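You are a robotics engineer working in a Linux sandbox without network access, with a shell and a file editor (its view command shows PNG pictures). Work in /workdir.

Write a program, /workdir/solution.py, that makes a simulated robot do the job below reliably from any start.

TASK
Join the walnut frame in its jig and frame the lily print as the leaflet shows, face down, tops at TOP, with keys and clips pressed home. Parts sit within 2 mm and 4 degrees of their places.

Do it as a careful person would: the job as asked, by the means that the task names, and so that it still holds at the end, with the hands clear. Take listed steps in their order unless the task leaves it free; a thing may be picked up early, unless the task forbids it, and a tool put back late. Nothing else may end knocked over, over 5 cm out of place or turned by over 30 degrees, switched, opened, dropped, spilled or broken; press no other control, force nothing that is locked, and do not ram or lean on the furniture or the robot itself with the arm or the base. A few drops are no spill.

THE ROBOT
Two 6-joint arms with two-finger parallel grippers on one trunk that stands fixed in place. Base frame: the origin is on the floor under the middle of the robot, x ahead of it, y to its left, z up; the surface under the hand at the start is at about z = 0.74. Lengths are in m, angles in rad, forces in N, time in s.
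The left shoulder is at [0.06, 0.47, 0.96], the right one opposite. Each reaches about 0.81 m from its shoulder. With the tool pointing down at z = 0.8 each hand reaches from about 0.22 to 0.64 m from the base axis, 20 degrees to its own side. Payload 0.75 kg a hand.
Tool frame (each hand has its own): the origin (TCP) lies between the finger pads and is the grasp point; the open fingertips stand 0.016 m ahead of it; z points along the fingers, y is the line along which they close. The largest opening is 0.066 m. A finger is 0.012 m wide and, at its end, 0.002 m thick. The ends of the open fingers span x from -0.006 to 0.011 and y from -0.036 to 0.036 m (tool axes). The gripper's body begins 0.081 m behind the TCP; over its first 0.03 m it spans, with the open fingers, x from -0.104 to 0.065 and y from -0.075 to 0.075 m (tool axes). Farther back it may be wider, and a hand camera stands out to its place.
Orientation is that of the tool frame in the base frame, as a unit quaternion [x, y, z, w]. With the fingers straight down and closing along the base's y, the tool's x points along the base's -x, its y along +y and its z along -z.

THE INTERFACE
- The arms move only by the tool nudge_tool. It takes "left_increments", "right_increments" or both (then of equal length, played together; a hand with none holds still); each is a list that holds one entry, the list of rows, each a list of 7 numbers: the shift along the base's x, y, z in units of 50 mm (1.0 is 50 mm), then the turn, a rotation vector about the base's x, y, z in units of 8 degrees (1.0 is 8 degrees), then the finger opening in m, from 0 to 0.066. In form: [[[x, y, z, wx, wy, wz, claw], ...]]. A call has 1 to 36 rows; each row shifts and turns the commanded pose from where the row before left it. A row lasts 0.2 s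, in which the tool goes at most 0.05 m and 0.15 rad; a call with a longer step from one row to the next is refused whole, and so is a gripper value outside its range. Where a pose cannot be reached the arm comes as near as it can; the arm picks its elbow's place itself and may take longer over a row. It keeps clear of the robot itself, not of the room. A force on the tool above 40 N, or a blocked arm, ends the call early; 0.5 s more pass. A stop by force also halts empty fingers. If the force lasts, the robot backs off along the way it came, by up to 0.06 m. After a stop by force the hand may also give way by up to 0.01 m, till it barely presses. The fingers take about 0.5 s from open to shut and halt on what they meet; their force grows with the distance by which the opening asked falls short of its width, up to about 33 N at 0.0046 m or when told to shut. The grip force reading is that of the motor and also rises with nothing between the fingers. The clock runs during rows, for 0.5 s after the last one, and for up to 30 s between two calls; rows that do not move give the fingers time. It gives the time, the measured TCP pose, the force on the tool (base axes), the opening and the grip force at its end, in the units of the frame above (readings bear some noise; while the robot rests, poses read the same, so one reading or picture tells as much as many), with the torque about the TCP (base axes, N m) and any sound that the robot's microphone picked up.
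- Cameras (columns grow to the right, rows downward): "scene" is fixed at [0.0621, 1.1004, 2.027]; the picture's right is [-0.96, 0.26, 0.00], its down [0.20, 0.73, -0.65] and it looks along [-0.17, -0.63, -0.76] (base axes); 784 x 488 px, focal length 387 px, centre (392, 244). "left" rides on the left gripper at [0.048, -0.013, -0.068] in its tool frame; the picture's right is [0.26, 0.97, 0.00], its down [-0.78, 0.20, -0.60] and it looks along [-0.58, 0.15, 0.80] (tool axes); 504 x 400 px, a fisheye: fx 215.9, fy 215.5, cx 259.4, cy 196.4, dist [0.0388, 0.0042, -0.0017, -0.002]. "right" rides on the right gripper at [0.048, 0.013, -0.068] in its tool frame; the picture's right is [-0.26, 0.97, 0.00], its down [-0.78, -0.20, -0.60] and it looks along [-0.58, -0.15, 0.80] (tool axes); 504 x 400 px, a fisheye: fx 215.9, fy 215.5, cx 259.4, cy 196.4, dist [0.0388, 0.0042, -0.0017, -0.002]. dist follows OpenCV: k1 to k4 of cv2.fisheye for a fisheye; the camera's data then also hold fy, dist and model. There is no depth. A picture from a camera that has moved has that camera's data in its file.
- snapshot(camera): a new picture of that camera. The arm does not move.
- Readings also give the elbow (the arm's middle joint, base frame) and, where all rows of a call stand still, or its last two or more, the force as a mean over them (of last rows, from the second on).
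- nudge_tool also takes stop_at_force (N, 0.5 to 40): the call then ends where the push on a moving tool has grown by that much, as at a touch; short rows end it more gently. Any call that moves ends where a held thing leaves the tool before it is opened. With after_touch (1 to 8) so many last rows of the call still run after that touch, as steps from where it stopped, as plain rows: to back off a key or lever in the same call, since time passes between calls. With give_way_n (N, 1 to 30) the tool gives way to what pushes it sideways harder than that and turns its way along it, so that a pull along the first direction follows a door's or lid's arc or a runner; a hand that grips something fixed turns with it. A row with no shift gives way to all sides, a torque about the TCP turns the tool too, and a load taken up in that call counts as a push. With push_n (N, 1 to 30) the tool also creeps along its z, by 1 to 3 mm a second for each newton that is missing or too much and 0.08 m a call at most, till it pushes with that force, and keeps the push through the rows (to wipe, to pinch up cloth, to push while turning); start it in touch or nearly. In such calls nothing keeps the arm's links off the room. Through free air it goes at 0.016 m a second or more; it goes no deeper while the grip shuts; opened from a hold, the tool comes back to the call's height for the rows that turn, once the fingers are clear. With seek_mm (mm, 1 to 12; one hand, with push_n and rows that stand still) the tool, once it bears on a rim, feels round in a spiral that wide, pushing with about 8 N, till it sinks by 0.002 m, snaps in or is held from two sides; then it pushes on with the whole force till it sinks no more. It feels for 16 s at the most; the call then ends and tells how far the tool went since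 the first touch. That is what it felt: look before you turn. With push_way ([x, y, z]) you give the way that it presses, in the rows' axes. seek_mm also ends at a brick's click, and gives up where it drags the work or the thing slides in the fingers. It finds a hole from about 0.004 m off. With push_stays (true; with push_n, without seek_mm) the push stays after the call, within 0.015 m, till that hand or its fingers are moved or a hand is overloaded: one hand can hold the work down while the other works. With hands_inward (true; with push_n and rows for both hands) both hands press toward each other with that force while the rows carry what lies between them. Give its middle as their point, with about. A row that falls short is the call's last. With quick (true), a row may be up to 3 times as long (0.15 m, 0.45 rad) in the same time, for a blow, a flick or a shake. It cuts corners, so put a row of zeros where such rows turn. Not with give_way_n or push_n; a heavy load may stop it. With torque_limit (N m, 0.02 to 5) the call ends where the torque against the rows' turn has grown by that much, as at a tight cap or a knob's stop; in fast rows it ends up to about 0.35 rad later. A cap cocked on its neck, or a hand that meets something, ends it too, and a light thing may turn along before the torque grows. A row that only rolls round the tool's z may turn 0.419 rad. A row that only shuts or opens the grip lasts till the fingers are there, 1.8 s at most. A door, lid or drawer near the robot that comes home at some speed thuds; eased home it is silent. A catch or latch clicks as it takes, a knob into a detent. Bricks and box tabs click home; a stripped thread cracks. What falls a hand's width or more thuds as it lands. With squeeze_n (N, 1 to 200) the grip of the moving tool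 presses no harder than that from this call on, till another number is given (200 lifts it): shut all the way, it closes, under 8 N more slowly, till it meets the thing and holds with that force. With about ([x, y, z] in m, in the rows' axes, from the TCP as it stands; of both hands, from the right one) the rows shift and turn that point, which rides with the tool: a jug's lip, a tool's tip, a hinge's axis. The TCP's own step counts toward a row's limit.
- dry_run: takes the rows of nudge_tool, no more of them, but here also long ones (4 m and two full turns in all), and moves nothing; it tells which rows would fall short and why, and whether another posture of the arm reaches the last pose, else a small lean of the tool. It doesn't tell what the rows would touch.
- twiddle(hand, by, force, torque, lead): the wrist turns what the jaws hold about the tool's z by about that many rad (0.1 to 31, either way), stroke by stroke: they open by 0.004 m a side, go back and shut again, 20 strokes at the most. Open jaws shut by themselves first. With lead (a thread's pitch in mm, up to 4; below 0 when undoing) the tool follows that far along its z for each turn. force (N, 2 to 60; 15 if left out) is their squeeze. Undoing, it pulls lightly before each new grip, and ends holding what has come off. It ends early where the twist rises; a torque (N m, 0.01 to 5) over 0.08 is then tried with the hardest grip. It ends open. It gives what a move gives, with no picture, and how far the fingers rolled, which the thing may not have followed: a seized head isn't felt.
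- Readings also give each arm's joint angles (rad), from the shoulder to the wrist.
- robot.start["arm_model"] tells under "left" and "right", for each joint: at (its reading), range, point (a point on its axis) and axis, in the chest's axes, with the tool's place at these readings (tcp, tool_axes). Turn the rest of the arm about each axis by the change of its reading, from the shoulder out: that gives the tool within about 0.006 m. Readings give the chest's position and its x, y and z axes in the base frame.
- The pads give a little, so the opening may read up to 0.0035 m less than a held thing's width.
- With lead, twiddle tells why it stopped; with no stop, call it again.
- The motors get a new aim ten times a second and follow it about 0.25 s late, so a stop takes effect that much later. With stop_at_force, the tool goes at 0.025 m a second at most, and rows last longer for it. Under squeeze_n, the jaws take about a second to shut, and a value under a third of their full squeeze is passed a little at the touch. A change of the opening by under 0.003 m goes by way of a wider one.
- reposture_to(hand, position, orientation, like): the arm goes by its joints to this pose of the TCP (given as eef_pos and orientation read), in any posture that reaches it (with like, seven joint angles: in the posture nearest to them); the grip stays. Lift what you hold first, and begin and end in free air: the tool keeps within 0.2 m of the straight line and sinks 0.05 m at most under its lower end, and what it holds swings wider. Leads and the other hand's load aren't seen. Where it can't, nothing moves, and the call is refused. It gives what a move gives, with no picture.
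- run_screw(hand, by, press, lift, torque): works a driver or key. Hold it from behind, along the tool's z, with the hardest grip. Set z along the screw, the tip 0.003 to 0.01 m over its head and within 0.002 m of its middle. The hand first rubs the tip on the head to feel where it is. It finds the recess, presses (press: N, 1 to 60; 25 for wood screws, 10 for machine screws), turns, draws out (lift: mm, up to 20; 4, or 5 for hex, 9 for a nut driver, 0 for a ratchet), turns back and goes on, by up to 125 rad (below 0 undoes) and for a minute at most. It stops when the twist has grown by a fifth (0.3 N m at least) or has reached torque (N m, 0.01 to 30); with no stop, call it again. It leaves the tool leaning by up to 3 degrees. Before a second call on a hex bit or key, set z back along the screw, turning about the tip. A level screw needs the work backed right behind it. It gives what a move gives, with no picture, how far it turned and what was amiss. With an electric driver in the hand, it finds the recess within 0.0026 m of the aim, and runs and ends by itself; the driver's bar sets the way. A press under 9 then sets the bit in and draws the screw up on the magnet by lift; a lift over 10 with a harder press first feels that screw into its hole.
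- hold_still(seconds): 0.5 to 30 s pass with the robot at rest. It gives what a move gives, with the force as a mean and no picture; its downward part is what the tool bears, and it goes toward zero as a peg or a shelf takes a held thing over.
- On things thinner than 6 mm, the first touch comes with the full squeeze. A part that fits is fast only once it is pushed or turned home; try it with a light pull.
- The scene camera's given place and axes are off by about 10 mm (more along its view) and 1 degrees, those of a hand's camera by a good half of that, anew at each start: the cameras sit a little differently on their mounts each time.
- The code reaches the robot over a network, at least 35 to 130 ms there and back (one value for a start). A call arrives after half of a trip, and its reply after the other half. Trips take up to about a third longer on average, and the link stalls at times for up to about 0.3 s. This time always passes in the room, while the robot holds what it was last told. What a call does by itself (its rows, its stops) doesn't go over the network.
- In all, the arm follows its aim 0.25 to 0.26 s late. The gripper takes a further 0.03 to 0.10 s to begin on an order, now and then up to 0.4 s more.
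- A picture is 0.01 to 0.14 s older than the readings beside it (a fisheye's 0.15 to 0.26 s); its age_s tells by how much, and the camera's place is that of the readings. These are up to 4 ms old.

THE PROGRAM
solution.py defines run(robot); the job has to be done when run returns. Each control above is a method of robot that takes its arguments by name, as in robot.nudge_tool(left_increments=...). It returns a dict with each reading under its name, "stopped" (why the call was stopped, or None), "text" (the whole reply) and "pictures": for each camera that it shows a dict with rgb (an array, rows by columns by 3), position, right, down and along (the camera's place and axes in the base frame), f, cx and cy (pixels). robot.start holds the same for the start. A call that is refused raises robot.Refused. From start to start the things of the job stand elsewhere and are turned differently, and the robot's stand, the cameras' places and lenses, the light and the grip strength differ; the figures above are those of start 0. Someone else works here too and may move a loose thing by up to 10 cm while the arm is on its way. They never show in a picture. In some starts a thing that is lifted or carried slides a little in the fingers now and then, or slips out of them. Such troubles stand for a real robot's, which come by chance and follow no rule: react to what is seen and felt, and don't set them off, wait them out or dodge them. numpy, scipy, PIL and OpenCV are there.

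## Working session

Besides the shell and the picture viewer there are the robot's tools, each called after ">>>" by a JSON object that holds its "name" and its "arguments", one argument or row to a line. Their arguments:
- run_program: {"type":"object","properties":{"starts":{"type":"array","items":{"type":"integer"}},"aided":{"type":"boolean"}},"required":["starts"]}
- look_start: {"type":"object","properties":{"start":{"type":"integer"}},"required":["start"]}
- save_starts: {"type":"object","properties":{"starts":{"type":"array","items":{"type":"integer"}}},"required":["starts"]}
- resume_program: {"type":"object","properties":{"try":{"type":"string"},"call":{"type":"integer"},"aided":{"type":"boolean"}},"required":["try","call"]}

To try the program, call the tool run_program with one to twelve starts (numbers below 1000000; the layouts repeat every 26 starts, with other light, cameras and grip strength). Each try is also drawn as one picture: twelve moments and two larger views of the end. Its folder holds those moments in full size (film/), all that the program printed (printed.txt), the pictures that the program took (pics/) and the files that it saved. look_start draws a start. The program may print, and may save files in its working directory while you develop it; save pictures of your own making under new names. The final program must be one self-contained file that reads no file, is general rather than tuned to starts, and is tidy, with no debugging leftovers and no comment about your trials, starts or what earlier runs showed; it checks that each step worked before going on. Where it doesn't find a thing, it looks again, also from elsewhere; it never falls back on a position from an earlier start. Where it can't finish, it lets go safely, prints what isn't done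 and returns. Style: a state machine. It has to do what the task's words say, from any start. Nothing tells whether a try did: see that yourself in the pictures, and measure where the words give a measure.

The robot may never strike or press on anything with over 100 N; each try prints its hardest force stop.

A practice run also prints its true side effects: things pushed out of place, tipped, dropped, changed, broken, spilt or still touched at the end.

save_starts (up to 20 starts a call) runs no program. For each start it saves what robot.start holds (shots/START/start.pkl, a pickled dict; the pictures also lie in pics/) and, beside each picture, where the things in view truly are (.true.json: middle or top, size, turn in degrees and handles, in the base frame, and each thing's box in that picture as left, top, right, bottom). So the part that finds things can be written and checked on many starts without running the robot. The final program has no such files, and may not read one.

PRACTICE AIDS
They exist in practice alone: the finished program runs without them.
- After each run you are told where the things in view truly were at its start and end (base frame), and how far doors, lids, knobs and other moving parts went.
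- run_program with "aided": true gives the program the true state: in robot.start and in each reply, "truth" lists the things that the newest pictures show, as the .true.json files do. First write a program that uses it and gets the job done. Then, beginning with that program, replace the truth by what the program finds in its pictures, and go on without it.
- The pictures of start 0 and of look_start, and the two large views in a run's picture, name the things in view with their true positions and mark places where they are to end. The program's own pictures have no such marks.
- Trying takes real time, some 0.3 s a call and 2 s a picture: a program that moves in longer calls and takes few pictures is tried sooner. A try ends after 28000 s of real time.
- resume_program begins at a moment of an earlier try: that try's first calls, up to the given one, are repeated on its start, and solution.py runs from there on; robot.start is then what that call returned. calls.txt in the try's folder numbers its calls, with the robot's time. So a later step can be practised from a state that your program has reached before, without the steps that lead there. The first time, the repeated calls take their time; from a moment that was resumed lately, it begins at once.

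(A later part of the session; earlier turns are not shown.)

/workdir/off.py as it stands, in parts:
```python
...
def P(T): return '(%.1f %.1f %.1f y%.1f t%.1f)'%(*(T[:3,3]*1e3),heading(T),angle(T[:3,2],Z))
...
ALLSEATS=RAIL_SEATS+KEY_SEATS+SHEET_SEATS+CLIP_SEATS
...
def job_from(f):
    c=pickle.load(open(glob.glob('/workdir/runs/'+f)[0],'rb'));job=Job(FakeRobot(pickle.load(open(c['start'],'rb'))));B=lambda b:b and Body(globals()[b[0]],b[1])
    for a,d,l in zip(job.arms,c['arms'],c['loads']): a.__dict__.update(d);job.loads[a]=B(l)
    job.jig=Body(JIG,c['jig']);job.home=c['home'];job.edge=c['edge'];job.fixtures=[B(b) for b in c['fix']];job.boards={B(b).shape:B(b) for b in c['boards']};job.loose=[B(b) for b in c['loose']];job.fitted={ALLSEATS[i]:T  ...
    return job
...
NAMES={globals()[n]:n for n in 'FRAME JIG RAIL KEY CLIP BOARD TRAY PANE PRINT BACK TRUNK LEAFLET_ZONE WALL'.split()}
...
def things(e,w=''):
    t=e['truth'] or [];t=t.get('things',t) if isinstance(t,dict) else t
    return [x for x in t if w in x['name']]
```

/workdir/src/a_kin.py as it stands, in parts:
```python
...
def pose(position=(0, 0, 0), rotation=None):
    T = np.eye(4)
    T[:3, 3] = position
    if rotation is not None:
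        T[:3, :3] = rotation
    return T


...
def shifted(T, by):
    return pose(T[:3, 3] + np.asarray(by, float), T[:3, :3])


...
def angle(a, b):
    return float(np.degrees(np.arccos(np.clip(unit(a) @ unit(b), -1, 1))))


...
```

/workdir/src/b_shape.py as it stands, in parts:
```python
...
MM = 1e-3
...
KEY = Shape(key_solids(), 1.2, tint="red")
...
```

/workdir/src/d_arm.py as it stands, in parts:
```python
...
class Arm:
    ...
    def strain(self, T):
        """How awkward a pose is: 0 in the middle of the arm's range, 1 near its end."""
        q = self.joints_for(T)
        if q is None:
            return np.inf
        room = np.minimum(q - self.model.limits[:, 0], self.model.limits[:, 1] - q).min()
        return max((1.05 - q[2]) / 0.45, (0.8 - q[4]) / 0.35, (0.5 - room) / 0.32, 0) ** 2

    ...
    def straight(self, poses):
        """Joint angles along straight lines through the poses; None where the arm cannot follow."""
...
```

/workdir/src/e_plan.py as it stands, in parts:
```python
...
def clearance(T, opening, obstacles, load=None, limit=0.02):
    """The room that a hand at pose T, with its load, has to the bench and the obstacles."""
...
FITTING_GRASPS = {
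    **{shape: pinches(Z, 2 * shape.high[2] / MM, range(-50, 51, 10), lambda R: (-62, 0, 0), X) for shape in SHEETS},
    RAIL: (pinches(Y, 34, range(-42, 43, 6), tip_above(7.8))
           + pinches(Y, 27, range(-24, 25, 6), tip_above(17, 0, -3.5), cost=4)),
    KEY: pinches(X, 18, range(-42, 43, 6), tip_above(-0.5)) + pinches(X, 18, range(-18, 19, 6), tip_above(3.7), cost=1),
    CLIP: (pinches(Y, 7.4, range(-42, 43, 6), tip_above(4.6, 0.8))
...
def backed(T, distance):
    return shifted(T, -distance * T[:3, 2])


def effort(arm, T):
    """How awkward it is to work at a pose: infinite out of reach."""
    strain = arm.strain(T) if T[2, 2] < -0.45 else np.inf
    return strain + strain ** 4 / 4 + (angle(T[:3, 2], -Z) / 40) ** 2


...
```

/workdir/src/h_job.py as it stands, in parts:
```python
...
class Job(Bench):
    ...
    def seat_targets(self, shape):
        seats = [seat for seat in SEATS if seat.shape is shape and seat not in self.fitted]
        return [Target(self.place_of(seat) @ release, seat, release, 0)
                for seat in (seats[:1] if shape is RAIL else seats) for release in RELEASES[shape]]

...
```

```bash
cd /workdir; grep -E "PLAN|SETBACK|SKIP|CHECKPOINT|END" runs/036_start58/log.txt | cut -c1-220 | sed -n 1,80p; cat exp/devlog.py
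```

```text
 112 c59 v26 CHECKPOINT 0 59
 121 c64 v28 PLAN RAIL (560.7 -506.4 737.5 y-15.4 t1.7) right cost 2.29 w 34/50 lean 12>12 seat 0 0.2s
 214 c128 v39 CHECKPOINT 1 128
 220 c132 v41 PLAN RAIL (630.9 -209.9 749.1 y2.4 t1.6) right cost 4.71 w 34/50 lean 24>24 seat (461.2 -7.4 763.4 y103.2 t0.0) 1.6s
 267 c155 v45 PLAN RAIL (463.2 -7.3 763.4 y103.3 t0.3) left cost 1.59 w 34/50 lean 18>18 seat 1 0.2s
 278 c160 v47 PLAN RAIL (463.5 -7.3 762.9 y103.2 t0.6) left cost 1.61 w 34/50 lean 24>24 seat 1 0.2s
 328 c187 v52 CHECKPOINT 2 187
 336 c192 v54 PLAN RAIL (634.8 -329.9 748.7 y2.4 t0.3) right cost 9.81 w 34/50 lean 12>12 seat (587.9 -381.1 748.6 y-27.5 t0.3) 2.7s
 366 c211 v58 PLAN RAIL (587.9 -380.4 748.7 y-27.5 t0.8) right cost 7.08 w 34/50 lean 42>42 seat 2 0.2s
 418 c239 v63 CHECKPOINT 3 239
 424 c243 v65 PLAN RAIL (632.9 -269.9 748.4 y2.4 t0.6) right cost 0.98 w 34/50 lean 12>12 seat 3 0.1s
 460 c264 v70 CHECKPOINT 4 264
 477 c271 v73 PLAN KEY (425.9 330.7 758.1 y0.6 t0.3) left cost 0.28 w 18/34 lean 0>0 seat 4 0.3s
 523 c303 v76 CHECKPOINT 5 303
 536 c309 v79 PLAN KEY (452.1 285.0 758.4 y-0.0 t0.6) left cost 4.27 w 18/34 lean 17>18 seat (427.4 -8.8 770.8 y-166.9 t0.0) 4.8s
 587 c332 v84 PLAN KEY (427.5 -9.3 771.6 y12.2 t0.3) right cost 0.92 w 18/34 lean 12>12 seat 7 0.3s
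 653 c377 v87 CHECKPOINT 6 377
 670 c384 v90 PLAN KEY (430.3 428.3 747.0 y8.5 t0.8) left cost 16.71 w 18/28 lean 18>18 seat (426.7 -7.5 771.3 y-16.5 t0.0) 3.7s
 715 c405 v95 PLAN KEY (426.2 -8.0 771.9 y-16.5 t0.5) right cost 12.46 w 18/34 lean 18>18 seat (426.7 -7.5 771.3 y13.5 t0.0) 3.7s
 756 c425 v100 PLAN KEY (426.7 -6.8 771.7 y-166.2 t0.3) right cost 9.75 w 18/34 lean 42>42 seat 5 4.0s
 838 c473 v103 CHECKPOINT 7 473
 856 c480 v106 PLAN KEY (372.1 176.9 745.5 y-150.6 t90.4) left cost 104.58 w 16/32 lean 18>18 seat (465.1 24.2 769.4 y103.4 t90.0) 3.1s
 907 c503 v111 PLAN KEY (465.4 23.5 770.3 y103.6 t88.9) right cost 104.65 w 18/34 lean 26>27 seat (463.1 -45.8 769.4 y178.4 t90.0) 7.0s
 962 c527 v116 PLAN KEY (462.6 -47.2 770.1 y178.1 t88.8) right cost 104.24 w 18/34 lean 17>18 seat (429.1 -9.8 769.4 y-166.6 t90.0) 6.1s
1005 c546 v121 PLAN KEY (430.2 -8.8 769.9 y13.0 t88.7) right cost 104.18 w 18/34 lean 17>18 seat (463.1 -45.8 769.4 y-91.6 t90.0) 5.5s
1056 c567 v126 PLAN KEY (464.3 -45.6 769.5 y88.3 t89.1) right cost 104.14 w 18/34 lean 17>18 seat (463.1 -45.8 769.4 y88.4 t90.0) 7.6s
1100 c587 v131 PLAN KEY (463.7 -45.2 769.6 y88.8 t88.7) right cost 104.14 w 18/34 lean 17>18 seat (463.1 -45.8 769.4 y88.4 t90.0) 7.4s
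1147 c608 v136 PLAN KEY (463.8 -46.3 769.8 y88.6 t88.7) right cost 104.13 w 18/34 lean 17>18 seat (463.1 -45.8 769.4 y88.4 t90.0) 7.6s
1191 c627 v141 PLAN KEY (464.1 -47.0 769.4 y86.5 t89.5) right cost 104.29 w 18/34 lean 17>18 seat (429.1 -9.8 769.4 y-166.6 t90.0) 7.3s
1245 c651 v146 PLAN KEY (429.2 -10.2 769.6 y13.1 t88.6) right cost 104.17 w 18/34 lean 17>18 seat (463.1 -45.8 769.4 y-91.6 t90.0) 5.4s
1295 c671 v151 PLAN KEY (464.6 -46.9 769.9 y-91.1 t88.8) right cost 104.13 w 18/34 lean 17>18 seat (463.1 -45.8 769.4 y-91.6 t90.0) 7.3s
1338 c690 v156 PLAN KEY (464.5 -46.7 769.4 y-90.9 t88.9) right cost 104.13 w 18/34 lean 17>18 seat (463.1 -45.8 769.4 y-91.6 t90.0) 7.6s
1382 c710 v161 PLAN KEY (462.6 -46.1 769.4 y89.1 t88.6) right cost 104.13 w 18/34 lean 17>18 seat (463.1 -45.8 769.4 y88.4 t90.0) 7.2s
1427 c730 v166 PLAN KEY (464.7 -44.5 769.7 y-88.5 t88.8) right cost 104.14 w 18/34 lean 17>18 seat (463.1 -45.8 769.4 y-91.6 t90.0) 7.5s
1460 c744 v168 SKIP KEY
1470 c747 v169 PLAN PANE (551.1 306.7 828.4 y-149.9 t90.0) left cost 1.54 w 2/34 lean 10>36 seat 8 0.2s
1536 c785 v174 CHECKPOINT 8 785
1543 c788 v175 PLAN PRINT (616.4 307.3 828.3 y-148.8 t90.0) left cost 2.27 w 3/35 lean 10>36 seat 9 0.1s
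1610 c827 v180 CHECKPOINT 9 827
1649 c847 v182 PLAN BACK (641.8 307.7 828.3 y-172.2 t90.1) left cost 3.9 w 4/36 lean 20>40 seat 10 0.1s
1722 c887 v187 CHECKPOINT 10 887
1740 c894 v190 PLAN CLIP (435.6 380.8 757.7 y1.1 t1.0) left cost 1.32 w 7/17 lean 1>0 seat 12 0.5s
1788 c927 v195 CHECKPOINT 11 927
1801 c933 v198 NOPLAN CLIP (476.0 348.0 754.9 y-30.7 t98.0)
1801 c933 v198 CHECKPOINT n1 933
1801 c933 v198 SETBACK there is no way to take hold of a part ['fetch', 'pick', 'run']
1816 c941 v201 PLAN CLIP (487.1 260.0 756.7 y-169.4 t1.6) left cost 1.28 w 7/13 lean 7>6 seat 11 0.5s
1862 c969 v206 CHECKPOINT 12 969
1874 c975 v209 PLAN CLIP (471.3 181.3 746.9 y31.1 t16.6) left cost 3.59 w 7/17 lean 20>19 seat (430.9 -0.2 787.1 y-106.7 t17.0) 6.5s
1934 c1002 v214 PLAN CLIP (432.6 -0.4 789.3 y-105.8 t14.2) right cost 0.69 w 7/23 lean 14>0 seat 14 0.5s
2011 c1049 v219 SETBACK a part is not home ['secure', 'secure', 'w']
2024 c1057 v222 PLAN CLIP (460.5 -99.4 786.7 y86.6 t5.0) right cost 0.36 w 7/23 lean 1>6 seat 14 0.3s
2075 c1091 v227 SETBACK a part is not home ['secure', 'secure', 'w']
2088 c1099 v230 PLAN CLIP (450.8 -104.3 785.4 y86.3 t94.5) right cost 10.51 w 13/17 lean 47>52 seat (426.7 -0.9 787.1 y-91.7 t17.0) 6.3s
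2115 c1111 v231 SETBACK the fingers did not close on a part as expected ['close_on', 'grip', 'fetch']
2133 c1120 v234 NOPLAN CLIP (475.8 348.1 754.7 y-30.7 t98.5)
2133 c1120 v234 CHECKPOINT n2 1120
2133 c1120 v234 SETBACK there is no way to take hold of a part ['fetch', 'pick', 'run']
2163 c1135 v240 PLAN CLIP (467.8 -99.7 786.9 y141.4 t97.9) right cost 11.28 w 13/17 lean 49>52 seat (426.7 -0.9 787.1 y-91.7 t17.0) 5.4s
2247 c1187 v244 END 12


import pickle, time, traceback, sys, os, glob
np.set_printoptions(precision=2,suppress=True,linewidth=200)
LOG=open('log.txt','w');VIEWS=open('views.pkl','wb');FITS=open('fits.pkl','wb');STATE=dict(n=0,t=0,truth={},calls=0,f=0)
NAMES={globals()[n]:n for n in 'FRAME JIG RAIL KEY CLIP BOARD TRAY PANE PRINT BACK TRUNK LEAFLET_ZONE WALL UNEXPLORED'.split()}
ALLSEATS=RAIL_SEATS+KEY_SEATS+SHEET_SEATS+CLIP_SEATS
def note(*a):
    print('%4.0f c%d v%d'%(STATE['t'],STATE['calls'],STATE['n']-1),*[round(float(x),2) if isinstance(x,(float,np.floating)) else x for x in a],file=LOG,flush=True)
def _look(s):
    r=s.robot.snapshot(camera=s.hand);s.listen(r);rgb=r['pictures'][s.hand]['rgb'];STATE['truth']=r.get('truth');STATE['n']+=1;STATE['calls']+=1
    pickle.dump(dict(hand=s.hand,png=cv2.imencode('.png',rgb)[1],joints=s.joints,width=s.width,offsets=s.offsets,flex=s.flex,base=s.base,mount=s.mount,cast=s.cast,truth=r.get('truth'),t=STATE['t'],tag=sys._getframe(1).f_code.co_name,lens=(s.lens.focal,s.lens.centre,s.lens.terms)),VIEWS);VIEWS.flush()
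    v=View(rgb,s);v.n=STATE['n']-1;return v
Arm.look=_look
_take=Arm.take
def _t(s,r):
    new=hasattr(s,'reply');_take(s,r);STATE['t']=r['time'];STATE['calls']+=new;x='; '.join(l for l in r['text'].split('\n') if l and not l.startswith(('left_','right_','chest','time:')) and 'joints allow a turn' not in l and not l.startswith('stops so far'))
    if (x or r['stopped']) and new: note('TEXT',r['stopped'],x[:400])
Arm.take=_t
def P(T): return '(%.1f %.1f %.1f y%.1f t%.1f)'%(*(T[:3,3]*1e3),heading(T),angle(T[:3,2],Z))
def D(A,B):
    d=difference(A,B);return '[%.1f %.1f %.1f|%.1f %.1f %.1f]'%(*d[:3]*1e3,*np.degrees(d[3:]))
def logfit(who,shape,guess,views,f,hiders=()):
    pickle.dump(dict(who=who,shape=NAMES.get(shape),guess=guess,views=[getattr(v,'n',-1) for v in views],pose=f.pose,score=f.score,hiders=[(NAMES.get(s),T) for s,T in hiders]),FITS);FITS.flush()
    if who not in('calibrate','find_jig','<genexpr>','find_rails'): note('  f%d'%STATE['f'],who,NAMES.get(shape),f.score,f.count,D(f.pose,guess))
    STATE['f']+=1
_refit=refit
def refit(shape,guess,views,fr,hiders=(),*a,**k):
    f=_refit(shape,guess,views,fr,hiders,*a,**k);logfit(sys._getframe(1).f_code.co_name,shape,guess,views,f,hiders);return f
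_fsp=find_small_part
def find_small_part(shape,views,near,*a,**k):
    F=_fsp(shape,views,near,*a,**k)
    if F: logfit('small',shape,pose(near),views,F);note('   ',P(F.pose),float(F.likeness))
    return F
_fr=fit_rail
def fit_rail(guess,views,*a,**k):
    f=_fr(guess,views,*a,**k);logfit(sys._getframe(1).f_code.co_name,RAIL,guess,views,f);return f
_fi=Fit.__init__
def _fit(s,shape,guess,views,sp,re,hiders=(),*a,**k):
    _fi(s,shape,guess,views,sp,re,hiders,*a,**k);w=sys._getframe(1).f_code.co_name
    if w.startswith(('check',)): logfit(w,shape,guess,views,s,hiders)
Fit.__init__=_fit
_settle=Arm.settle
def _s(s,T,across=.7*MM,up=1.5*MM,point=TIP):
    c=STATE['calls'];_settle(s,T,across,up,point);e=(apply(s.tool,point)-apply(T,point))*1e3
    print('settle',STATE['calls']-c,e.round(1),file=RES,flush=True)
    if STATE['calls']-c>5: note('  settle',STATE['calls']-c,e.round(1))
Arm.settle=_s
_follow=Arm.follow
RES=open('res.txt','w')
def _f(s,path,speed):
    _follow(s,path,speed);print(STATE['calls'],s.hand[0],sys._getframe(1).f_code.co_name,sys._getframe(2).f_code.co_name,((s.joints-path[-1])*1e3).round(),((s.model.forward(s.joints)-s.model.forward(path[-1]))[:3,3]*1e3).round(1),file=RES,flush=True)
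Arm.follow=_f
_play=Arm.play
PL=open('plays.pkl','wb')
def _pl(s,aims,**k):
    q=s.joints;a0=s.aim
    try: _play(s,aims,**k)
    finally:
        if sys._getframe(1).f_code.co_name=='push': l=sys._getframe(1).f_locals;print('push',STATE['calls'],D(s.tool,l['T']),'%.1f'%l['strain'],s.force,file=RES,flush=True)
        if sys._getframe(2).f_code.co_name=='step': l=sys._getframe(3).f_locals;print('feel',STATE['calls'],D(s.tool,l['T']),np.round(np.array(l['offset'])*1e3,1),s.force,file=RES,flush=True)
        r=s.reply;pickle.dump(dict(hand=s.hand,q0=q,q=s.joints,aims=[s.model.inverse(T) for T in [a0]+aims],F=r[s.hand+'_contact_force'],M=r[s.hand+'_ft_torque'],who=[sys._getframe(i).f_code.co_name for i in(1,2)],k=k,c=STATE['calls'],tag=STATE.get('tag')),PL);PL.flush()
Arm.play=_pl
_plan=Job.plan
def _p(s,part,*a):
    t=time.process_time();m=_plan(s,part,*a)
    if not m: note('NOPLAN',NAMES[part.shape],P(part.pose));STATE['np']=STATE.get('np',0)+1;save(s,'n%d'%STATE['np']);return m
    note('PLAN',NAMES[part.shape],P(part.pose),m.arm.hand,'cost',m.cost,'w %.0f/%.0f'%(m.grasp.width*1e3,m.opening*1e3),'lean %.0f>%.0f'%tuple(angle((T@m.grasp.tool)[:3,2],-Z) for T in(part.pose,m.target.pose)),'seat',ALLSEATS.index(m.target.seat) if m.target.seat else P(m.target.pose),'%.1fs'%(time.process_time()-t));return m
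Job.plan=_p
_so=Arm.set_opening
def _o(s,o,**k):
    _so(s,o,**k)
    if o==0: note('  grip',s.width*1e3)
Arm.set_opening=_o
def truth(*words):
    t=STATE['truth'] or []
    t=t.get('things',t) if isinstance(t,dict) else t
    return [x for x in t if any(w in str(x) for w in words)]
def save(job,name):
    B=lambda b:b and (NAMES[b.shape],b.pose)
    pickle.dump(dict(arms=[{k:getattr(a,k) for k in('offsets','flex','base','mount','cast','opening','aim','joints')} for a in job.arms],jig=job.jig.pose,home=job.home,edge=job.edge,fix=[B(b) for b in job.fixtures],boards=[B(b) for b in job.boards.values()],loose=[B(b) for b in job.loose],fitted={ALLSEATS.index(s):T for s,T in job.fitted.items()},loads=[B(job.loads[a]) for a in job.arms],drawn=job.board_drawn,t=STATE['t'],calls=STATE['calls'],start=STATE['start']),open('ck_%s.pkl'%name,'wb'));note('CHECKPOINT',name,STATE['calls'])
def make(robot,cls):
    if robot.start['time']==0:
        STATE['start']=os.path.abspath('start.pkl');pickle.dump(robot.start,open('start.pkl','wb'));return cls(robot),False
    now=robot.start;C=[pickle.load(open(f,'rb')) for f in glob.glob('/workdir/runs/*_%s/ck_[0-9]*.pkl'%os.getcwd().split('_')[-1])]
    c=min(C,key=lambda c:abs(c['t']-now['time'])*.01+sum(norm(a['joints']-np.delete(now[h+'_joint angles'],2)) for a,h in zip(c['arms'],HANDS)))
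    class R:
        start=pickle.load(open(c['start'],'rb'))
        def __getattr__(s,k): return getattr(robot,k)
    job=cls(R());B=lambda b:b and Body(globals()[b[0]],b[1])
    for a,d,l in zip(job.arms,c['arms'],c['loads']): a.__dict__.update(d);a.take(now);job.loads[a]=B(l)
    job.jig=Body(JIG,c['jig']);job.home=c['home'];job.edge=c['edge'];job.fixtures=[B(b) for b in c['fix']];job.boards={B(b).shape:B(b) for b in c['boards']};job.loose=[B(b) for b in c['loose']];job.fitted={ALLSEATS[i]:T for i,T in c['fitted'].items()};job.unexplored=[];job.board_drawn=c.get('drawn')
    STATE.update(calls=c['calls'],start=c['start']);note('RESUMED',c['t'],now['time']);return job,True
```

```bash
cd /workdir; cat off.py; cat t86.py; cat mock.py
```

```text
# offline helpers on the new code
import pickle,glob,json,time,sys,os
for f in sorted(glob.glob('/workdir/src/*.py')): exec(compile(open(f).read(),f,'exec'))
np.set_printoptions(precision=2,suppress=True,linewidth=200)
class FakeRobot:
    def __init__(s,start): s.start=start
def up(rgb,sc,g=1): return cv2.resize(np.ascontiguousarray((255*(rgb[:,:,::-1]/255.)**g).astype(np.uint8)),None,fx=sc,fy=sc,interpolation=cv2.INTER_CUBIC if sc>=1 else cv2.INTER_AREA)
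def grid(ims,cols,f='v/a.png'):
    ims=list(ims)
    while len(ims)%cols: ims.append(ims[0]*0)
    cv2.imwrite('/workdir/'+f,np.vstack([np.hstack(ims[i:i+cols]) for i in range(0,len(ims),cols)]))
def draw(v,bodies,sc=1,size=None,at=None,g=.8,text=''):
    im=up(v.rgb,sc,g)
    for i,(S,T) in enumerate(bodies):
        _,uv,_,ol=v.edge_points(S,T)
        for p in (uv+.5)*sc-.5: cv2.circle(im,tuple(np.round(p*16).astype(int)),10 if sc>1.5 else 4,[(0,255,0),(255,255,0),(255,0,255),(255,0,0)][i%4],-1,cv2.LINE_AA,4)
    if size:
        c=(v.pixels(apply(bodies[0][1],bodies[0][0].middle) if at is None else at)+.5)*sc
        c=np.clip(c,0,[im.shape[1]-1,im.shape[0]-1])
        im=cv2.getRectSubPix(im,(size,size) if np.isscalar(size) else size,(float(round(c[0]))+.5,float(round(c[1]))+.5))
    if text: cv2.putText(im,str(text),(3,13),0,.45,(0,255,255))
    return im
def load(run):
    d=glob.glob(f'/workdir/runs/{run}')+glob.glob(f'/workdir/runs/{run}_*');f=open(d[0]+'/views.pkl','rb');L=[]
    while 1:
        try: L.append(pickle.load(f))
        except Exception: return L
_R=FakeRobot(pickle.load(open('/workdir/shots/4/start.pkl','rb')));_A={h:Arm(_R,h) for h in HANDS}
import copy
def view(e):
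    a=copy.copy(_A[e['hand']])
    for k in('joints','width','offsets','flex','base','mount','cast'): setattr(a,k,e[k])
    if "lens" in e: a.lens=copy.copy(a.lens);a.lens.focal,a.lens.centre,a.lens.terms=e["lens"]
    v=View(cv2.imdecode(e['png'],1),a);v.e=e;return v
def P(T): return '(%.1f %.1f %.1f y%.1f t%.1f)'%(*(T[:3,3]*1e3),heading(T),angle(T[:3,2],Z))
def note(*a): print(*[round(float(x),2) if isinstance(x,(float,np.floating)) else x for x in a])
def tints(v):
    g=v.rgb.mean(2,keepdims=True)*.45*np.ones(3)
    for n,c in(('walnut',(0,120,255)),('red',(255,0,0)),('brass',(255,255,0))):
        t=(v.tint(n)*v.clear)[...,None];g=g*(1-t)+t*np.array(c)
    return g.astype(np.uint8)
ALLSEATS=RAIL_SEATS+KEY_SEATS+SHEET_SEATS+CLIP_SEATS
def D(A,B):
    d=difference(A,B);return '[%.1f %.1f %.1f|%.1f %.1f %.1f]'%(*d[:3]*1e3,*np.degrees(d[3:]))
def job_from(f):
    c=pickle.load(open(glob.glob('/workdir/runs/'+f)[0],'rb'));job=Job(FakeRobot(pickle.load(open(c['start'],'rb'))));B=lambda b:b and Body(globals()[b[0]],b[1])
    for a,d,l in zip(job.arms,c['arms'],c['loads']): a.__dict__.update(d);job.loads[a]=B(l)
    job.jig=Body(JIG,c['jig']);job.home=c['home'];job.edge=c['edge'];job.fixtures=[B(b) for b in c['fix']];job.boards={B(b).shape:B(b) for b in c['boards']};job.loose=[B(b) for b in c['loose']];job.fitted={ALLSEATS[i]:T for i,T in c['fitted'].items()};job.unexplored=[]
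    return job
def fits(run):
    f=open(f'/workdir/runs/{run}/fits.pkl','rb');L=[]
    while 1:
        try: L.append(pickle.load(f))
        except Exception: return L
NAMES={globals()[n]:n for n in 'FRAME JIG RAIL KEY CLIP BOARD TRAY PANE PRINT BACK TRUNK LEAFLET_ZONE WALL'.split()}
def plays(run):
    f=open('runs/%s/plays.pkl'%run,'rb');L=[]
    try:
        while 1: L.append(pickle.load(f))
    except EOFError: return L
def things(e,w=''):
    t=e['truth'] or [];t=t.get('things',t) if isinstance(t,dict) else t
    return [x for x in t if w in x['name']]
from off import *
for d in sorted(glob.glob('runs/03[35]_*/ck_11.pkl'))[int(sys.argv[1])::2]:
    r=d.split('/')[1];L=None;seen=[]
    for f in fits(r):
        if f['who']=='small' and f['shape']=='CLIP':
            job=job_from(r+'/ck_11.pkl');B=job.boards[BOARD].pose;loc=inv(B)@f['pose']
            if -.055<loc[0,3]<0 and abs(loc[1,3])<.085 and not any(gap(loc,s)[0]<.003 for s in seen):
                seen.append(loc);L=L or load(r);V=[view(L[k]) for k in f['views']];part=Body(CLIP,f['pose']);job.loose=[part]
                job.track_board(V,spread(5,1,.1,1.5),.42,[part],rings(4));loc=inv(job.boards[BOARD].pose)@f['pose']
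                for s in CLIP_SEATS[:2]: job.fitted[s]=s.pose
                m=job.plan(part);print(r,P(loc),m and ('%.1f w %.0f/%.0f lean %.0f>%.0f'%(m.cost,m.grasp.width*1e3,m.opening*1e3,*[angle((T@m.grasp.tool)[:3,2],-Z) for T in(part.pose,m.target.pose)]),bool(m.target.seat),round(angle(m.target.pose[:3,2],Z))),flush=True)
from off import *
import traceback,signal
def _al(*a): print("HANG",[(f.name,f.lineno) for f in traceback.extract_stack()[2:14]],flush=True);raise TimeoutError
signal.signal(signal.SIGALRM,_al)
NAMES={globals()[n]:n for n in 'FRAME JIG RAIL KEY CLIP BOARD TRAY PANE PRINT BACK TRUNK LEAFLET_ZONE WALL'.split()}
def truths(n):
    f=f'/workdir/shots/{n}/all.json'
    if os.path.exists(f): return json.load(open(f))
    out=[];S=[json.load(open(g)) for g in glob.glob(f'/workdir/shots/{n}/pics/*.true.json')]
    for d in sorted(glob.glob(f'/workdir/runs/*_start{n}/views.pkl')):
        L=load(d.split('/')[-2]);S+=[e['truth'] for e in L if e.get('truth') and e['t']<125]
    for d in S:
        for x in (d.get('things',d) if isinstance(d,dict) else d):
            if not any(y['name']==x['name'] and (norm(np.subtract(y['centre'],x['centre']))<.012 or x['name'].split()[-1] not in('rail','key','clip')) for y in out): out.append(x)
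    json.dump(out,open(f,'w'));return out
CLOCK=[0];VERB=[0]
def say(*a):
    if VERB[0]: print('%4.0f'%CLOCK[0],*[round(float(x),2) if isinstance(x,float) else x for x in a])
def _follow(s,path,speed):
    P_=[s.model.forward(q) for q in path];CLOCK[0]+=1.3+sum(max(gap(a,b)[0]/speed,np.radians(gap(a,b)[1])/.65) for a,b in zip(P_,P_[1:]));s.joints=np.array(path[-1])
def _to(s,T,*a,**k):
    q=s.joints_for(T);CLOCK[0]+=2
    if q is not None: s.joints=q
    return True
def _push(s,T,force,*a,**k):
    w=sys._getframe(1).f_code.co_name;_to(s,shifted(T,Z*{'touch':.012,'put_down':.02}.get(w,max(0,(s.tool-T)[2,3]))));return 0
def _open(s,o):
    s.opening=s.width=o;l=sys._getframe(1).f_locals
    if o==0 and 'move' in l: s.width=l['move'].grasp.width
_f0=_follow
def _follow2(s,*a):
    if s.opening or sys._getframe(2).f_code.co_name=='go' and sys._getframe(3).f_code.co_name=='touch': s.width=s.opening
    _f0(s,*a)
class V:
    def __init__(s,a): s.arm=a;s.tool=a.tool;s.camera=a.tool@a.mount
    def overlap(s,*a): return 1
    def compare(s,*a): pass
class Fit_:
    def __init__(s,shape,guess,*a,**k): s.pose=guess;s.score=.9;s.count=100
Arm.follow=_follow2;Arm.settle=Arm.feel_in=_to;Arm.push=_push;Arm.set_opening=_open;Arm.reset_aim=Arm.play=lambda *a:None;Arm.look=lambda s:V(s);Arm.drag=lambda s,by:_to(s,shifted(s.tool,by))
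import off
off.Fit=Fit_;off.fit_rail=lambda g,*a:Fit_(0,g)
off.find_small_part=lambda *a:Fit_(0,(lambda l:l.get('part') or l.get('clip'))(dict(sys._getframe(1).f_locals)).pose)
SB=[]
def _sb(s,m): Exception.__init__(s,m);SB.append(m+' '+'/'.join(sys._getframe(i).f_code.co_name for i in(2,3,4)));say('SETBACK',SB[-1])
Setback.__init__=_sb
_plan=Job.plan;PL=[]
def _p(s,part,*a):
    t=time.process_time()
    try: m=_plan(s,part,*a)
    except Setback: SB[-1]+=' '+NAMES[part.shape]+P(part.pose);raise
    if not m: SB.append('noplan '+NAMES[part.shape]+P(part.pose));return m
    PL.append(NAMES[part.shape][0].lower()+('%.0f'%m.cost if m.target.seat else '.'))
    say('PLAN',NAMES[part.shape],P(part.pose),m.arm.hand,'cost',m.cost,'w %.0f/%.0f'%(m.grasp.width*1e3,m.opening*1e3),'lean %.0f>%.0f'%tuple(angle((T@m.grasp.tool)[:3,2],-Z) for T in(part.pose,m.target.pose)),'seat',ALLSEATS.index(m.target.seat) if m.target.seat else P(m.target.pose),'%.1fs'%(time.process_time()-t));return m
Job.plan=_p
def world(n,seed=0):
    rng=np.random.default_rng(seed);job=job_from('028_start%d/ck_0.pkl'%(0,2,3,4,9,20)[(n+seed)%6]);T_=truths(n);get=lambda w:[x for x in T_ if w in x['name']]
    pane=get('pane')[0];J=get('jig');B=flat(*pane['centre'][:2],TABLE,pane['yaw']+90)@pose(-2*MM*X)
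    jig=flat(*J[0]['centre'][:2],TABLE,J[0]['yaw']+90) if J else flat(round(B[0,3]/.05)*.05,B[1,3]-.315,TABLE)
    job.jig=Body(JIG,jig);job.home=jig;job.edge=jig[0,3]-.22;job.fixtures=job.fixtures[:1]+[Body(z,pose(jig[:3,3])) for z in(LEAFLET_ZONE,WALL)]
    job.boards={BOARD:Body(BOARD,B)}
    for x in get('moulding'): job.boards[TRAY]=Body(TRAY,flat(*x['centre'][:2],TABLE,x['yaw']+90))
    if TRAY not in job.boards:
        Rl=[x for x in get('rail') if x['tilt']==0 and x['centre'][2]>.76];c=np.mean([x['centre'] for x in Rl],0);job.boards[TRAY]=Body(TRAY,flat(c[0],min(c[1],jig[1,3]-.3),TABLE,(Rl[0]['yaw']+90)%180-90))
    job.loose=[Body(s,B@at) for s,at in RACKED]
    for w,S,dy in(('rail',RAIL,0),('key',KEY,-135),('clip',CLIP,90)):
        for x in get(w)[:4]:
            best=None
            for phi in (range(0,360,10) if x['tilt'] else [0]):
              for yaw in (range(0,360,30) if x['tilt']>40 else [x['yaw']+dy]):
                R=turn(Z,yaw)@turn(turn(Z,phi)@X,x['tilt']);v=S.vertices@R.T;T=pose(np.array(x['centre'])-R@S.middle,R);T[2,3]=max(x['foot_top_z'][0],TABLE)-v[:,2].min()
                e=abs(np.ptp(v[:,2])-np.ptp(x['foot_top_z']))+max(0,-min(separation(S,T,*b,MM) for b in job.things()))+rng.random()*3e-4
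                if S is CLIP and x['tilt'] in(17,100): e+=.01*min(angle(R[2],r[2]) for r,_ in RESTS[CLIP])
                if best is None or e<best[0]: best=e,T
            job.loose.append(Body(S,best[1]))
        for k in range(4-len(get(w))): job.loose.append(Body(S,B@flat(-.0668,-.075+.05*k,.0195,0)))
    rng.shuffle(job.loose);return job
def go(n,seed=0,todo=None):
    signal.alarm(int(os.environ.get("TMO",150)));job=world(n,seed);CLOCK[0]=0;SB.clear();PL.clear();t=time.time()
    class R: Refused=KeyError
    f=Framer(R,job);f.troubles=(Setback,);f.calibrated=list(job.arms)
    off.print=lambda *a:None
    if todo: SEATS[:]=[s for s in ALLSEATS if s.shape in todo]
    try: f.run(State.CHOOSE)
    except Exception: print(n,' '.join(traceback.format_exc()[-300:].split()))
    print(n,'done',len(f.secured),'%.0fs cpu %.0f'%(CLOCK[0],time.time()-t),''.join(PL),dict(Counter(SB)) or '',flush=True);return job,f
if __name__=='__main__':
    VERB[0]='v' in sys.argv;off.PATIENCE=8
    for a in sys.argv[1:]:
        if a!='v': go(int(a)%26,int(a)//26)
```

```bash
cd /workdir; cat > t87.py <<'E'
from off import *
job=job_from('036_start58/ck_7.pkl')
print(P(job.jig.pose),[ALLSEATS.index(s) for s in job.fitted])
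for b in job.loose: print(NAMES[b.shape],P(b.pose))
for b in job.boards.values(): print(NAMES[b.shape],P(b.pose))
part=[b for b in job.loose if b.shape is KEY][0]
obstacles=job.things(part);seats=job.seat_targets(KEY)
for t in seats:
    print('seat',P(t.pose))
    for arm in job.arms:
        E=[(round(effort(arm,t.pose@g.tool),1),round(angle((t.pose@g.tool)[:3,2],-Z)),round(arm.strain(t.pose@g.tool),2),round(1e3*clearance(t.pose@g.tool,g.width+6*MM,obstacles,limit=MM),1),bool(arm.straight([shifted(t.pose@g.tool,.05*Z),t.pose@g.tool,backed(t.pose@g.tool,.03)]))) for g in FITTING_GRASPS[KEY]]
        print(arm.hand,sorted(e for e in E if e[0]<np.inf)[:8])
E
python3 t87.py; cat src/d_arm.py
```

```text
(464.1 -10.8 740.2 y-1.6 t0.0) [0, 1, 2, 3, 4, 7, 5]
PANE (551.7 306.9 829.2 y52.6 t90.0)
PRINT (616.7 307.2 829.3 y52.6 t90.0)
BACK (681.7 307.5 829.3 y52.6 t90.0)
KEY (372.0 177.2 745.7 y0.0 t0.0)
CLIP (474.4 381.1 758.1 y0.0 t0.0)
CLIP (509.6 339.9 756.1 y0.0 t0.0)
CLIP (508.0 259.6 762.0 y0.0 t0.0)
CLIP (467.3 183.6 745.0 y0.0 t0.0)
TRAY (634.2 -299.0 737.6 y2.5 t0.3)
BOARD (551.7 306.9 738.7 y0.3 t0.0)
seat (553.0 -104.9 781.2 y-136.6 t0.0)
left []
right []
seat (553.0 -104.9 781.2 y43.4 t0.0)
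left []
right []


# -------------------------------------------------------------------- arms

class Setback(Exception):
    """A step did not work out; it may be tried again."""


class Arm:
    """One arm and its camera. Poses are true ones, joint angles are as the motors read them."""

    GIVE = np.array([14, 2.8, 2.1, 8, 6, 20]) * 1e-3         # rad by which a joint yields to 1 N m
    FRICTION = np.array([2, 6, 3, 2.5, 3, 2.5]) * 1e-3       # rad by which a joint trails its aim
    BINDING = np.array([0, 1.25, 1.5, 0, 0, 0]) * 1e-3       # and so much more per N m
    STICKING = np.array([1.6, 1.1, 1, 0.8, 0.8, 0.8])        # times that lead start a joint from rest
    ROW_TIME, ROW_SHIFT, ROW_TURN = 0.2, 0.048, 8.3

    def __init__(self, robot, hand):
        self.robot, self.hand = robot, hand
        self.model = Kinematics(hand, robot.start)
        self.side = -self.model.side
        self.offsets, self.flex, self.base = np.zeros(6), np.zeros(6), pose()
        self.cast, self.snaps = np.zeros(3, np.float32), 0
        self.take(robot.start)
        self.opening = WIDE_OPEN
        picture = robot.start["pictures"][hand]
        self.lens = Lens(picture)
        self.mount = inv(self.model.forward(self.joints)) @ pose(picture["position"],
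                                                                 tool_axes(picture["along"], picture["down"]))
        self.aim = self.model.forward(self.at_ease(self.joints))

    def take(self, reply):
        self.reply = reply
        self.listen(reply)
        self.width = reply[self.hand + "_grip_width"]
        self.force = np.array(reply.get(self.hand + "_mean force", reply[self.hand + "_contact_force"]))
        # The tool's position reads more finely than the joints do.
        coarse = np.delete(reply[self.hand + "_joint angles"], 2)
        missing = reply[self.hand + "_eef_pos"] - self.model.forward(coarse)[:3, 3]
        J = self.model.jacobian(coarse)[:3]
        self.joints = coarse + J.T @ np.linalg.solve(J @ J.T + 0.002 * np.eye(3), missing)

    def listen(self, reply):
        self.snaps += any("heard" in line and ("snap" in line or "click" in line) for line in reply["text"].split("\n"))

    @property
    def tool(self):
        return self.tool_at(self.joints)

    def tool_at(self, joints):
        return self.base @ self.model.forward(joints + self.offsets + self.flex * self.model.loads(joints))

    def joints_for(self, T):
        """Joint angles for a tool pose; None where the arm cannot work in it."""
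        true = self.model.inverse(inv(self.base) @ T)
        if true is None:
            return None
        q = true - self.offsets
        q = q - self.flex * self.model.loads(q)
        within = (q > self.model.limits[:, 0] + 0.05) & (q < self.model.limits[:, 1] - 0.05)
        return q if within.all() and q[2] > 0.42 and q[4] > 0.3 else None

    def strain(self, T):
        """How awkward a pose is: 0 in the middle of the arm's range, 1 near its end."""
        q = self.joints_for(T)
        if q is None:
            return np.inf
        room = np.minimum(q - self.model.limits[:, 0], self.model.limits[:, 1] - q).min()
        return max((1.05 - q[2]) / 0.45, (0.8 - q[4]) / 0.35, (0.5 - room) / 0.32, 0) ** 2

    def at_ease(self, joints):
        """The aim at which the joints rest at these angles without straining against friction."""
        return joints - self.GIVE * self.model.loads(joints)

    def friction(self, joints):
        return self.FRICTION + self.BINDING * np.abs(self.model.loads(joints))

    def play(self, aims):
        """Sends the tool's aim through these poses, a row or more for each."""
        rows = []
        for aim in aims:
            distance, degrees = gap(self.aim, aim)
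            count = int(max(distance / self.ROW_SHIFT, degrees / self.ROW_TURN)) + 1
            step = difference(aim, self.aim) / count / np.repeat([0.05, np.radians(8)], 3)
            rows += [step.tolist() + [float(self.opening)]] * count
            self.aim = aim
        for first in range(0, len(rows), 36):
            self.take(self.robot.nudge_tool(**{self.hand + "_increments": [rows[first:first + 36]]}))
            if self.reply["stopped"] or "stopped in row" in self.reply["text"] or "out of reach" in self.reply["text"]:
                self.aim = self.model.forward(self.at_ease(self.joints))
                raise Setback("the %s arm was stopped on its way" % self.hand)

    def relax(self):
        """Takes the strain out of the joints."""
        self.play([self.model.forward(self.at_ease(self.joints))])

    def reset_aim(self):
        """In free air: tells the arm its aim outright, after calls that have moved it by themselves."""
        self.aim = self.model.forward(self.at_ease(self.joints))
        self.take(self.robot.reposture_to(hand=self.hand, position=self.aim[:3, 3].tolist(),
                                          orientation=Rotation.from_matrix(self.aim[:3, :3]).as_quat().tolist(),
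                                          like=np.insert(self.joints, 2, 0).tolist()))

    def follow(self, path, speed):
        """Runs along a dense list of joint angles, leading each joint by what its friction takes."""
        path = np.array(path)
        poses = [self.model.forward(q) for q in path]
        steps = np.array([gap(a, b) for a, b in zip(poses, poses[1:])])
        turns = np.maximum(np.radians(steps[:, 1]), 0.7 * np.abs(np.diff(path, axis=0)).max(axis=1))
        clock = np.r_[0, np.cumsum(np.maximum(steps[:, 0] / speed, turns / min(0.65, 6 * speed)) + 1e-9)]
        count = int(clock[-1] / self.ROW_TIME) + 3
        pace = np.minimum(np.minimum(np.arange(count) + 1, (count - np.arange(count) - 0.5) * 0.8), 2)
        times = np.cumsum(pace) / pace.sum() * clock[-1]
        lead, last, aims = np.zeros(6), path[0], []
        for q in np.array([np.interp(times, clock, joint) for joint in path.T]).T:
            lead, last = np.clip(lead + (q - last) / 0.002, -1, 1), q
            aims.append(self.model.forward(self.at_ease(q) + lead * self.friction(q)))
        self.play(aims + [aims[-1], self.model.forward(self.at_ease(path[-1]))])

    def straight(self, poses):
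        """Joint angles along straight lines through the poses; None where the arm cannot follow."""
        path = [self.joints_for(poses[0])]
        for A, B in zip(poses, poses[1:]):
            distance, degrees = gap(A, B)
            count = int(max(distance / 0.01, degrees / 4)) + 1
            path += [self.joints_for(between(A, B, (n + 1) / count)) for n in range(count)]
        path = path[1:] if path[0] is None else path
        if any(q is None for q in path) or np.abs(np.diff(path, axis=0)).max(initial=0) > 0.6:
            return None
        return path

    def line(self, *poses, speed=0.06):
        path = self.straight([self.tool, *poses])
        if path is None:
            raise Setback("the %s arm cannot reach that far" % self.hand)
        self.follow([self.joints] + path, speed)

    def rise(self, height):
        """Lifts the tool, drawing it toward the shoulder where the reach is short."""
        inward = unit((self.model.shoulder - self.tool[:3, 3]) * (1, 1, 0))
        stops = [shifted(self.tool, height * (Z + slant * inward)) for slant in (0, 0.3, 1)]
        self.line(next((T for T in stops if self.straight([self.tool, T])), stops[0]))

    def lead(self, goal):
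        """What has to be added to the aim for the joints to get to the goal despite their friction."""
        return self.STICKING * self.friction(goal) * np.clip((goal - self.joints) / 0.0015, -1, 1)

    def jog(self, T, trim, press=0):
        """Takes a small step to pose T, bearing down with a force on the way; the trim is added to the aim."""
        goal = self.joints_for(T)
        if goal is not None:
            ease = self.at_ease(goal)
            driven = ease + self.lead(goal) - press * self.GIVE * self.model.jacobian(goal)[2]
            self.play([shifted(self.model.forward(q), trim) for q in (driven, driven, ease)])

    def settle(self, T, across=0.7 * MM, up=1.5 * MM, point=TIP):
        """Works a point of the tool onto its place at pose T, in small corrections."""
        trim = np.zeros(3)
        for attempt in range(7):
            error = apply(T, point) - apply(self.tool, point)
            if max(norm(error[:2]) / across, abs(error[2]) / up) < 1 + 0.1 * attempt:
                break
            trim = np.clip(trim + 0.35 * error * (attempt > 0), -3 * MM, 3 * MM)
            self.jog(T, trim)

    def push(self, T, force, way=-Z, stride=4 * MM):
        """Advances along a way to pose T against a resistance of up to about a force, or till something snaps in."""
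        strain, left, snaps = 0, (T - self.tool)[:3, 3] @ way, self.snaps
        for step in range(30):
            before, wished = left, max(left - stride, 0)
            goal = self.joints_for(shifted(T, -wished * way))
            if goal is None or left < stride / 5 or self.snaps > snaps:
                break
            levers = way @ self.model.jacobian(goal)[:3]
            aim = self.model.forward(self.at_ease(goal) + self.lead(goal) + strain * self.GIVE * levers)
            self.play([between(self.aim, aim, 0.7), aim])
            left = (T - self.tool)[:3, 3] @ way
            strain = np.clip(strain + (left - wished) / (self.GIVE @ levers ** 2), 0, force)
            if step and strain == force and before - left < MM:
                break

    def feel_in(self, T, offsets, depth):
        """Dabs lightly at one offset from pose T after another; tells whether the tool sank to within a depth of T."""
        trim, snaps = np.zeros(3), self.snaps

        def step(offset, up, press):
            height = (self.tool - T)[2, 3]
            aim = shifted(T, (*offset, height + up))
            self.jog(aim, trim, press)
            trim[:2] = np.clip(trim[:2] + 0.25 * (aim - self.tool)[:2, 3], -1.5 * MM, 1.5 * MM)
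            return height - (self.tool - T)[2, 3]

        for number, offset in enumerate(offsets):
            if number:
                step(offset, 1.5 * MM, 0)
            stalls = 0
            while stalls < 3:
                stalls += step(offset, -2 * MM, 0.5 + 1.2 * stalls) < 0.7 * MM
                if (self.tool - T)[2, 3] < depth or self.snaps > snaps:
                    return True
        return False

    def drag(self, by):
        """Shifts the tool against a resistance, each step making up for what the last one fell short."""
        start, count = self.tool[:3, 3], int(norm(by) / 0.02) + 1
        for share in [*np.arange(1, count + 1) / count, 1]:
            step = start + share * by - self.tool[:3, 3]
            self.play([shifted(self.aim, step * n / 4) for n in (1, 2, 3, 4)])

    def set_opening(self, opening):
        self.opening = opening
        self.play([self.aim] * (int(abs(opening - self.width) / 0.03) + 1))

    def look(self):
        reply = self.robot.snapshot(camera=self.hand)
        self.listen(reply)
        return View(reply["pictures"][self.hand]["rgb"], self)


class Calibration:
    """Finds by how much an arm's readings are off, from sightings of slabs that lie flat on the bench."""

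    SPREAD = np.r_[[0.03] * 3, [0.07] * 3,                     # joint offsets
                   1e-6, 0.0015, 0.002, 0.008, 0.008, 1e-6,    # bending under the links' weight
                   0.005, 0.005, 0.003, 0.006, 0.006, 1e-6]    # pose of the shoulder

    def __init__(self, arm, views):
        self.arm = arm
        self.mount, certainty = fit_mount(views, arm.mount)
        arm.mount = self.mount
        self.prior = block_diag(np.diag(1 / self.SPREAD ** 2), certainty)
        self.values = np.zeros(24)
        self.sightings, self.places = [], []

    def add(self, view, fit, place):
        """Notes a fit of slab number `place`, or of a new slab if that is None, and returns its number."""
        if place is None:
            place = len(self.places)
            self.places.append(flat(*fit.pose[:2, 3], TABLE, heading(fit.pose)))
        shake = self.twists(np.eye(3), view.camera[:3, 3], fit.pose[:3, 3]) * spread(0.5, 0.5, 0.1, 0.1)
        self.sightings.append((view.joints, inv(view.camera) @ fit.pose, place,
                               np.linalg.inv(2 * fit.covariance + shake @ shake.T)))
        return place

    @staticmethod
    def twists(axes, origin, point):
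        """How a pose at the point moves with shifts along, and turns about, axes through the origin."""
        return np.block([[axes, np.cross(axes.T, point - origin).T], [np.zeros_like(axes), axes]])

    def motion(self, joints, point):
        """How a pose that rides with the camera moves with each calibration value."""
        arm, loads = self.arm, self.arm.model.loads(joints)
        tool, origins, axes = arm.model.frames(joints + arm.offsets + arm.flex * loads)
        by_joint = np.vstack([np.cross(axes, point - origins).T, axes.T])
        return np.hstack([by_joint, by_joint * loads, self.twists(np.eye(3), arm.model.shoulder, point),
                          self.twists(tool[:3, :3], (tool @ arm.mount)[:3, 3], point)])

    def solve(self):
        arm, size = self.arm, 24 + 3 * len(self.places)
        for robust in (1e4, 200, 30, 30):
            H, g = np.eye(size), np.zeros(size)
            H[:24, :24], g[:24] = self.prior, self.prior @ self.values
            self.misfits = []
            for joints, seen, place, information in self.sightings:
                tool = arm.tool_at(joints)
                slab = tool @ arm.mount @ seen
                error = difference(slab, self.places[place])
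                J = np.zeros((6, size))
                J[:, :24] = self.motion(joints, slab[:3, 3])
                J[[0, 1, 5], 24 + 3 * place + np.arange(3)] = -1
                self.misfits.append(error @ information @ error)
                weighted = J.T @ information / (1 + self.misfits[-1] / robust)
                H, g = H + weighted @ J, g + weighted @ error
                # The fingertips lie within some millimetres of where they are read.
                J = self.motion(joints, tool[:3, 3])[:3, :18]
                weighted = J.T / (0.004 ** 2 * len(self.sightings))
                H[:18, :18] += weighted @ J
                g[:18] += weighted @ (tool - arm.model.forward(joints))[:3, 3]
            step = -np.linalg.solve(H, g)
            self.values += step[:24]
            self.places = [nudged(T, np.r_[by[:2], 0, 0, 0, by[2]]) for T, by in zip(self.places, step[24:].reshape(-1, 3))]
            arm.offsets, arm.flex = self.values[:6].copy(), self.values[6:12].copy()
            arm.base = nudged(pose(arm.model.shoulder), self.values[12:18]) @ pose(-arm.model.shoulder)
            arm.mount = nudged(self.mount, self.values[18:])
```

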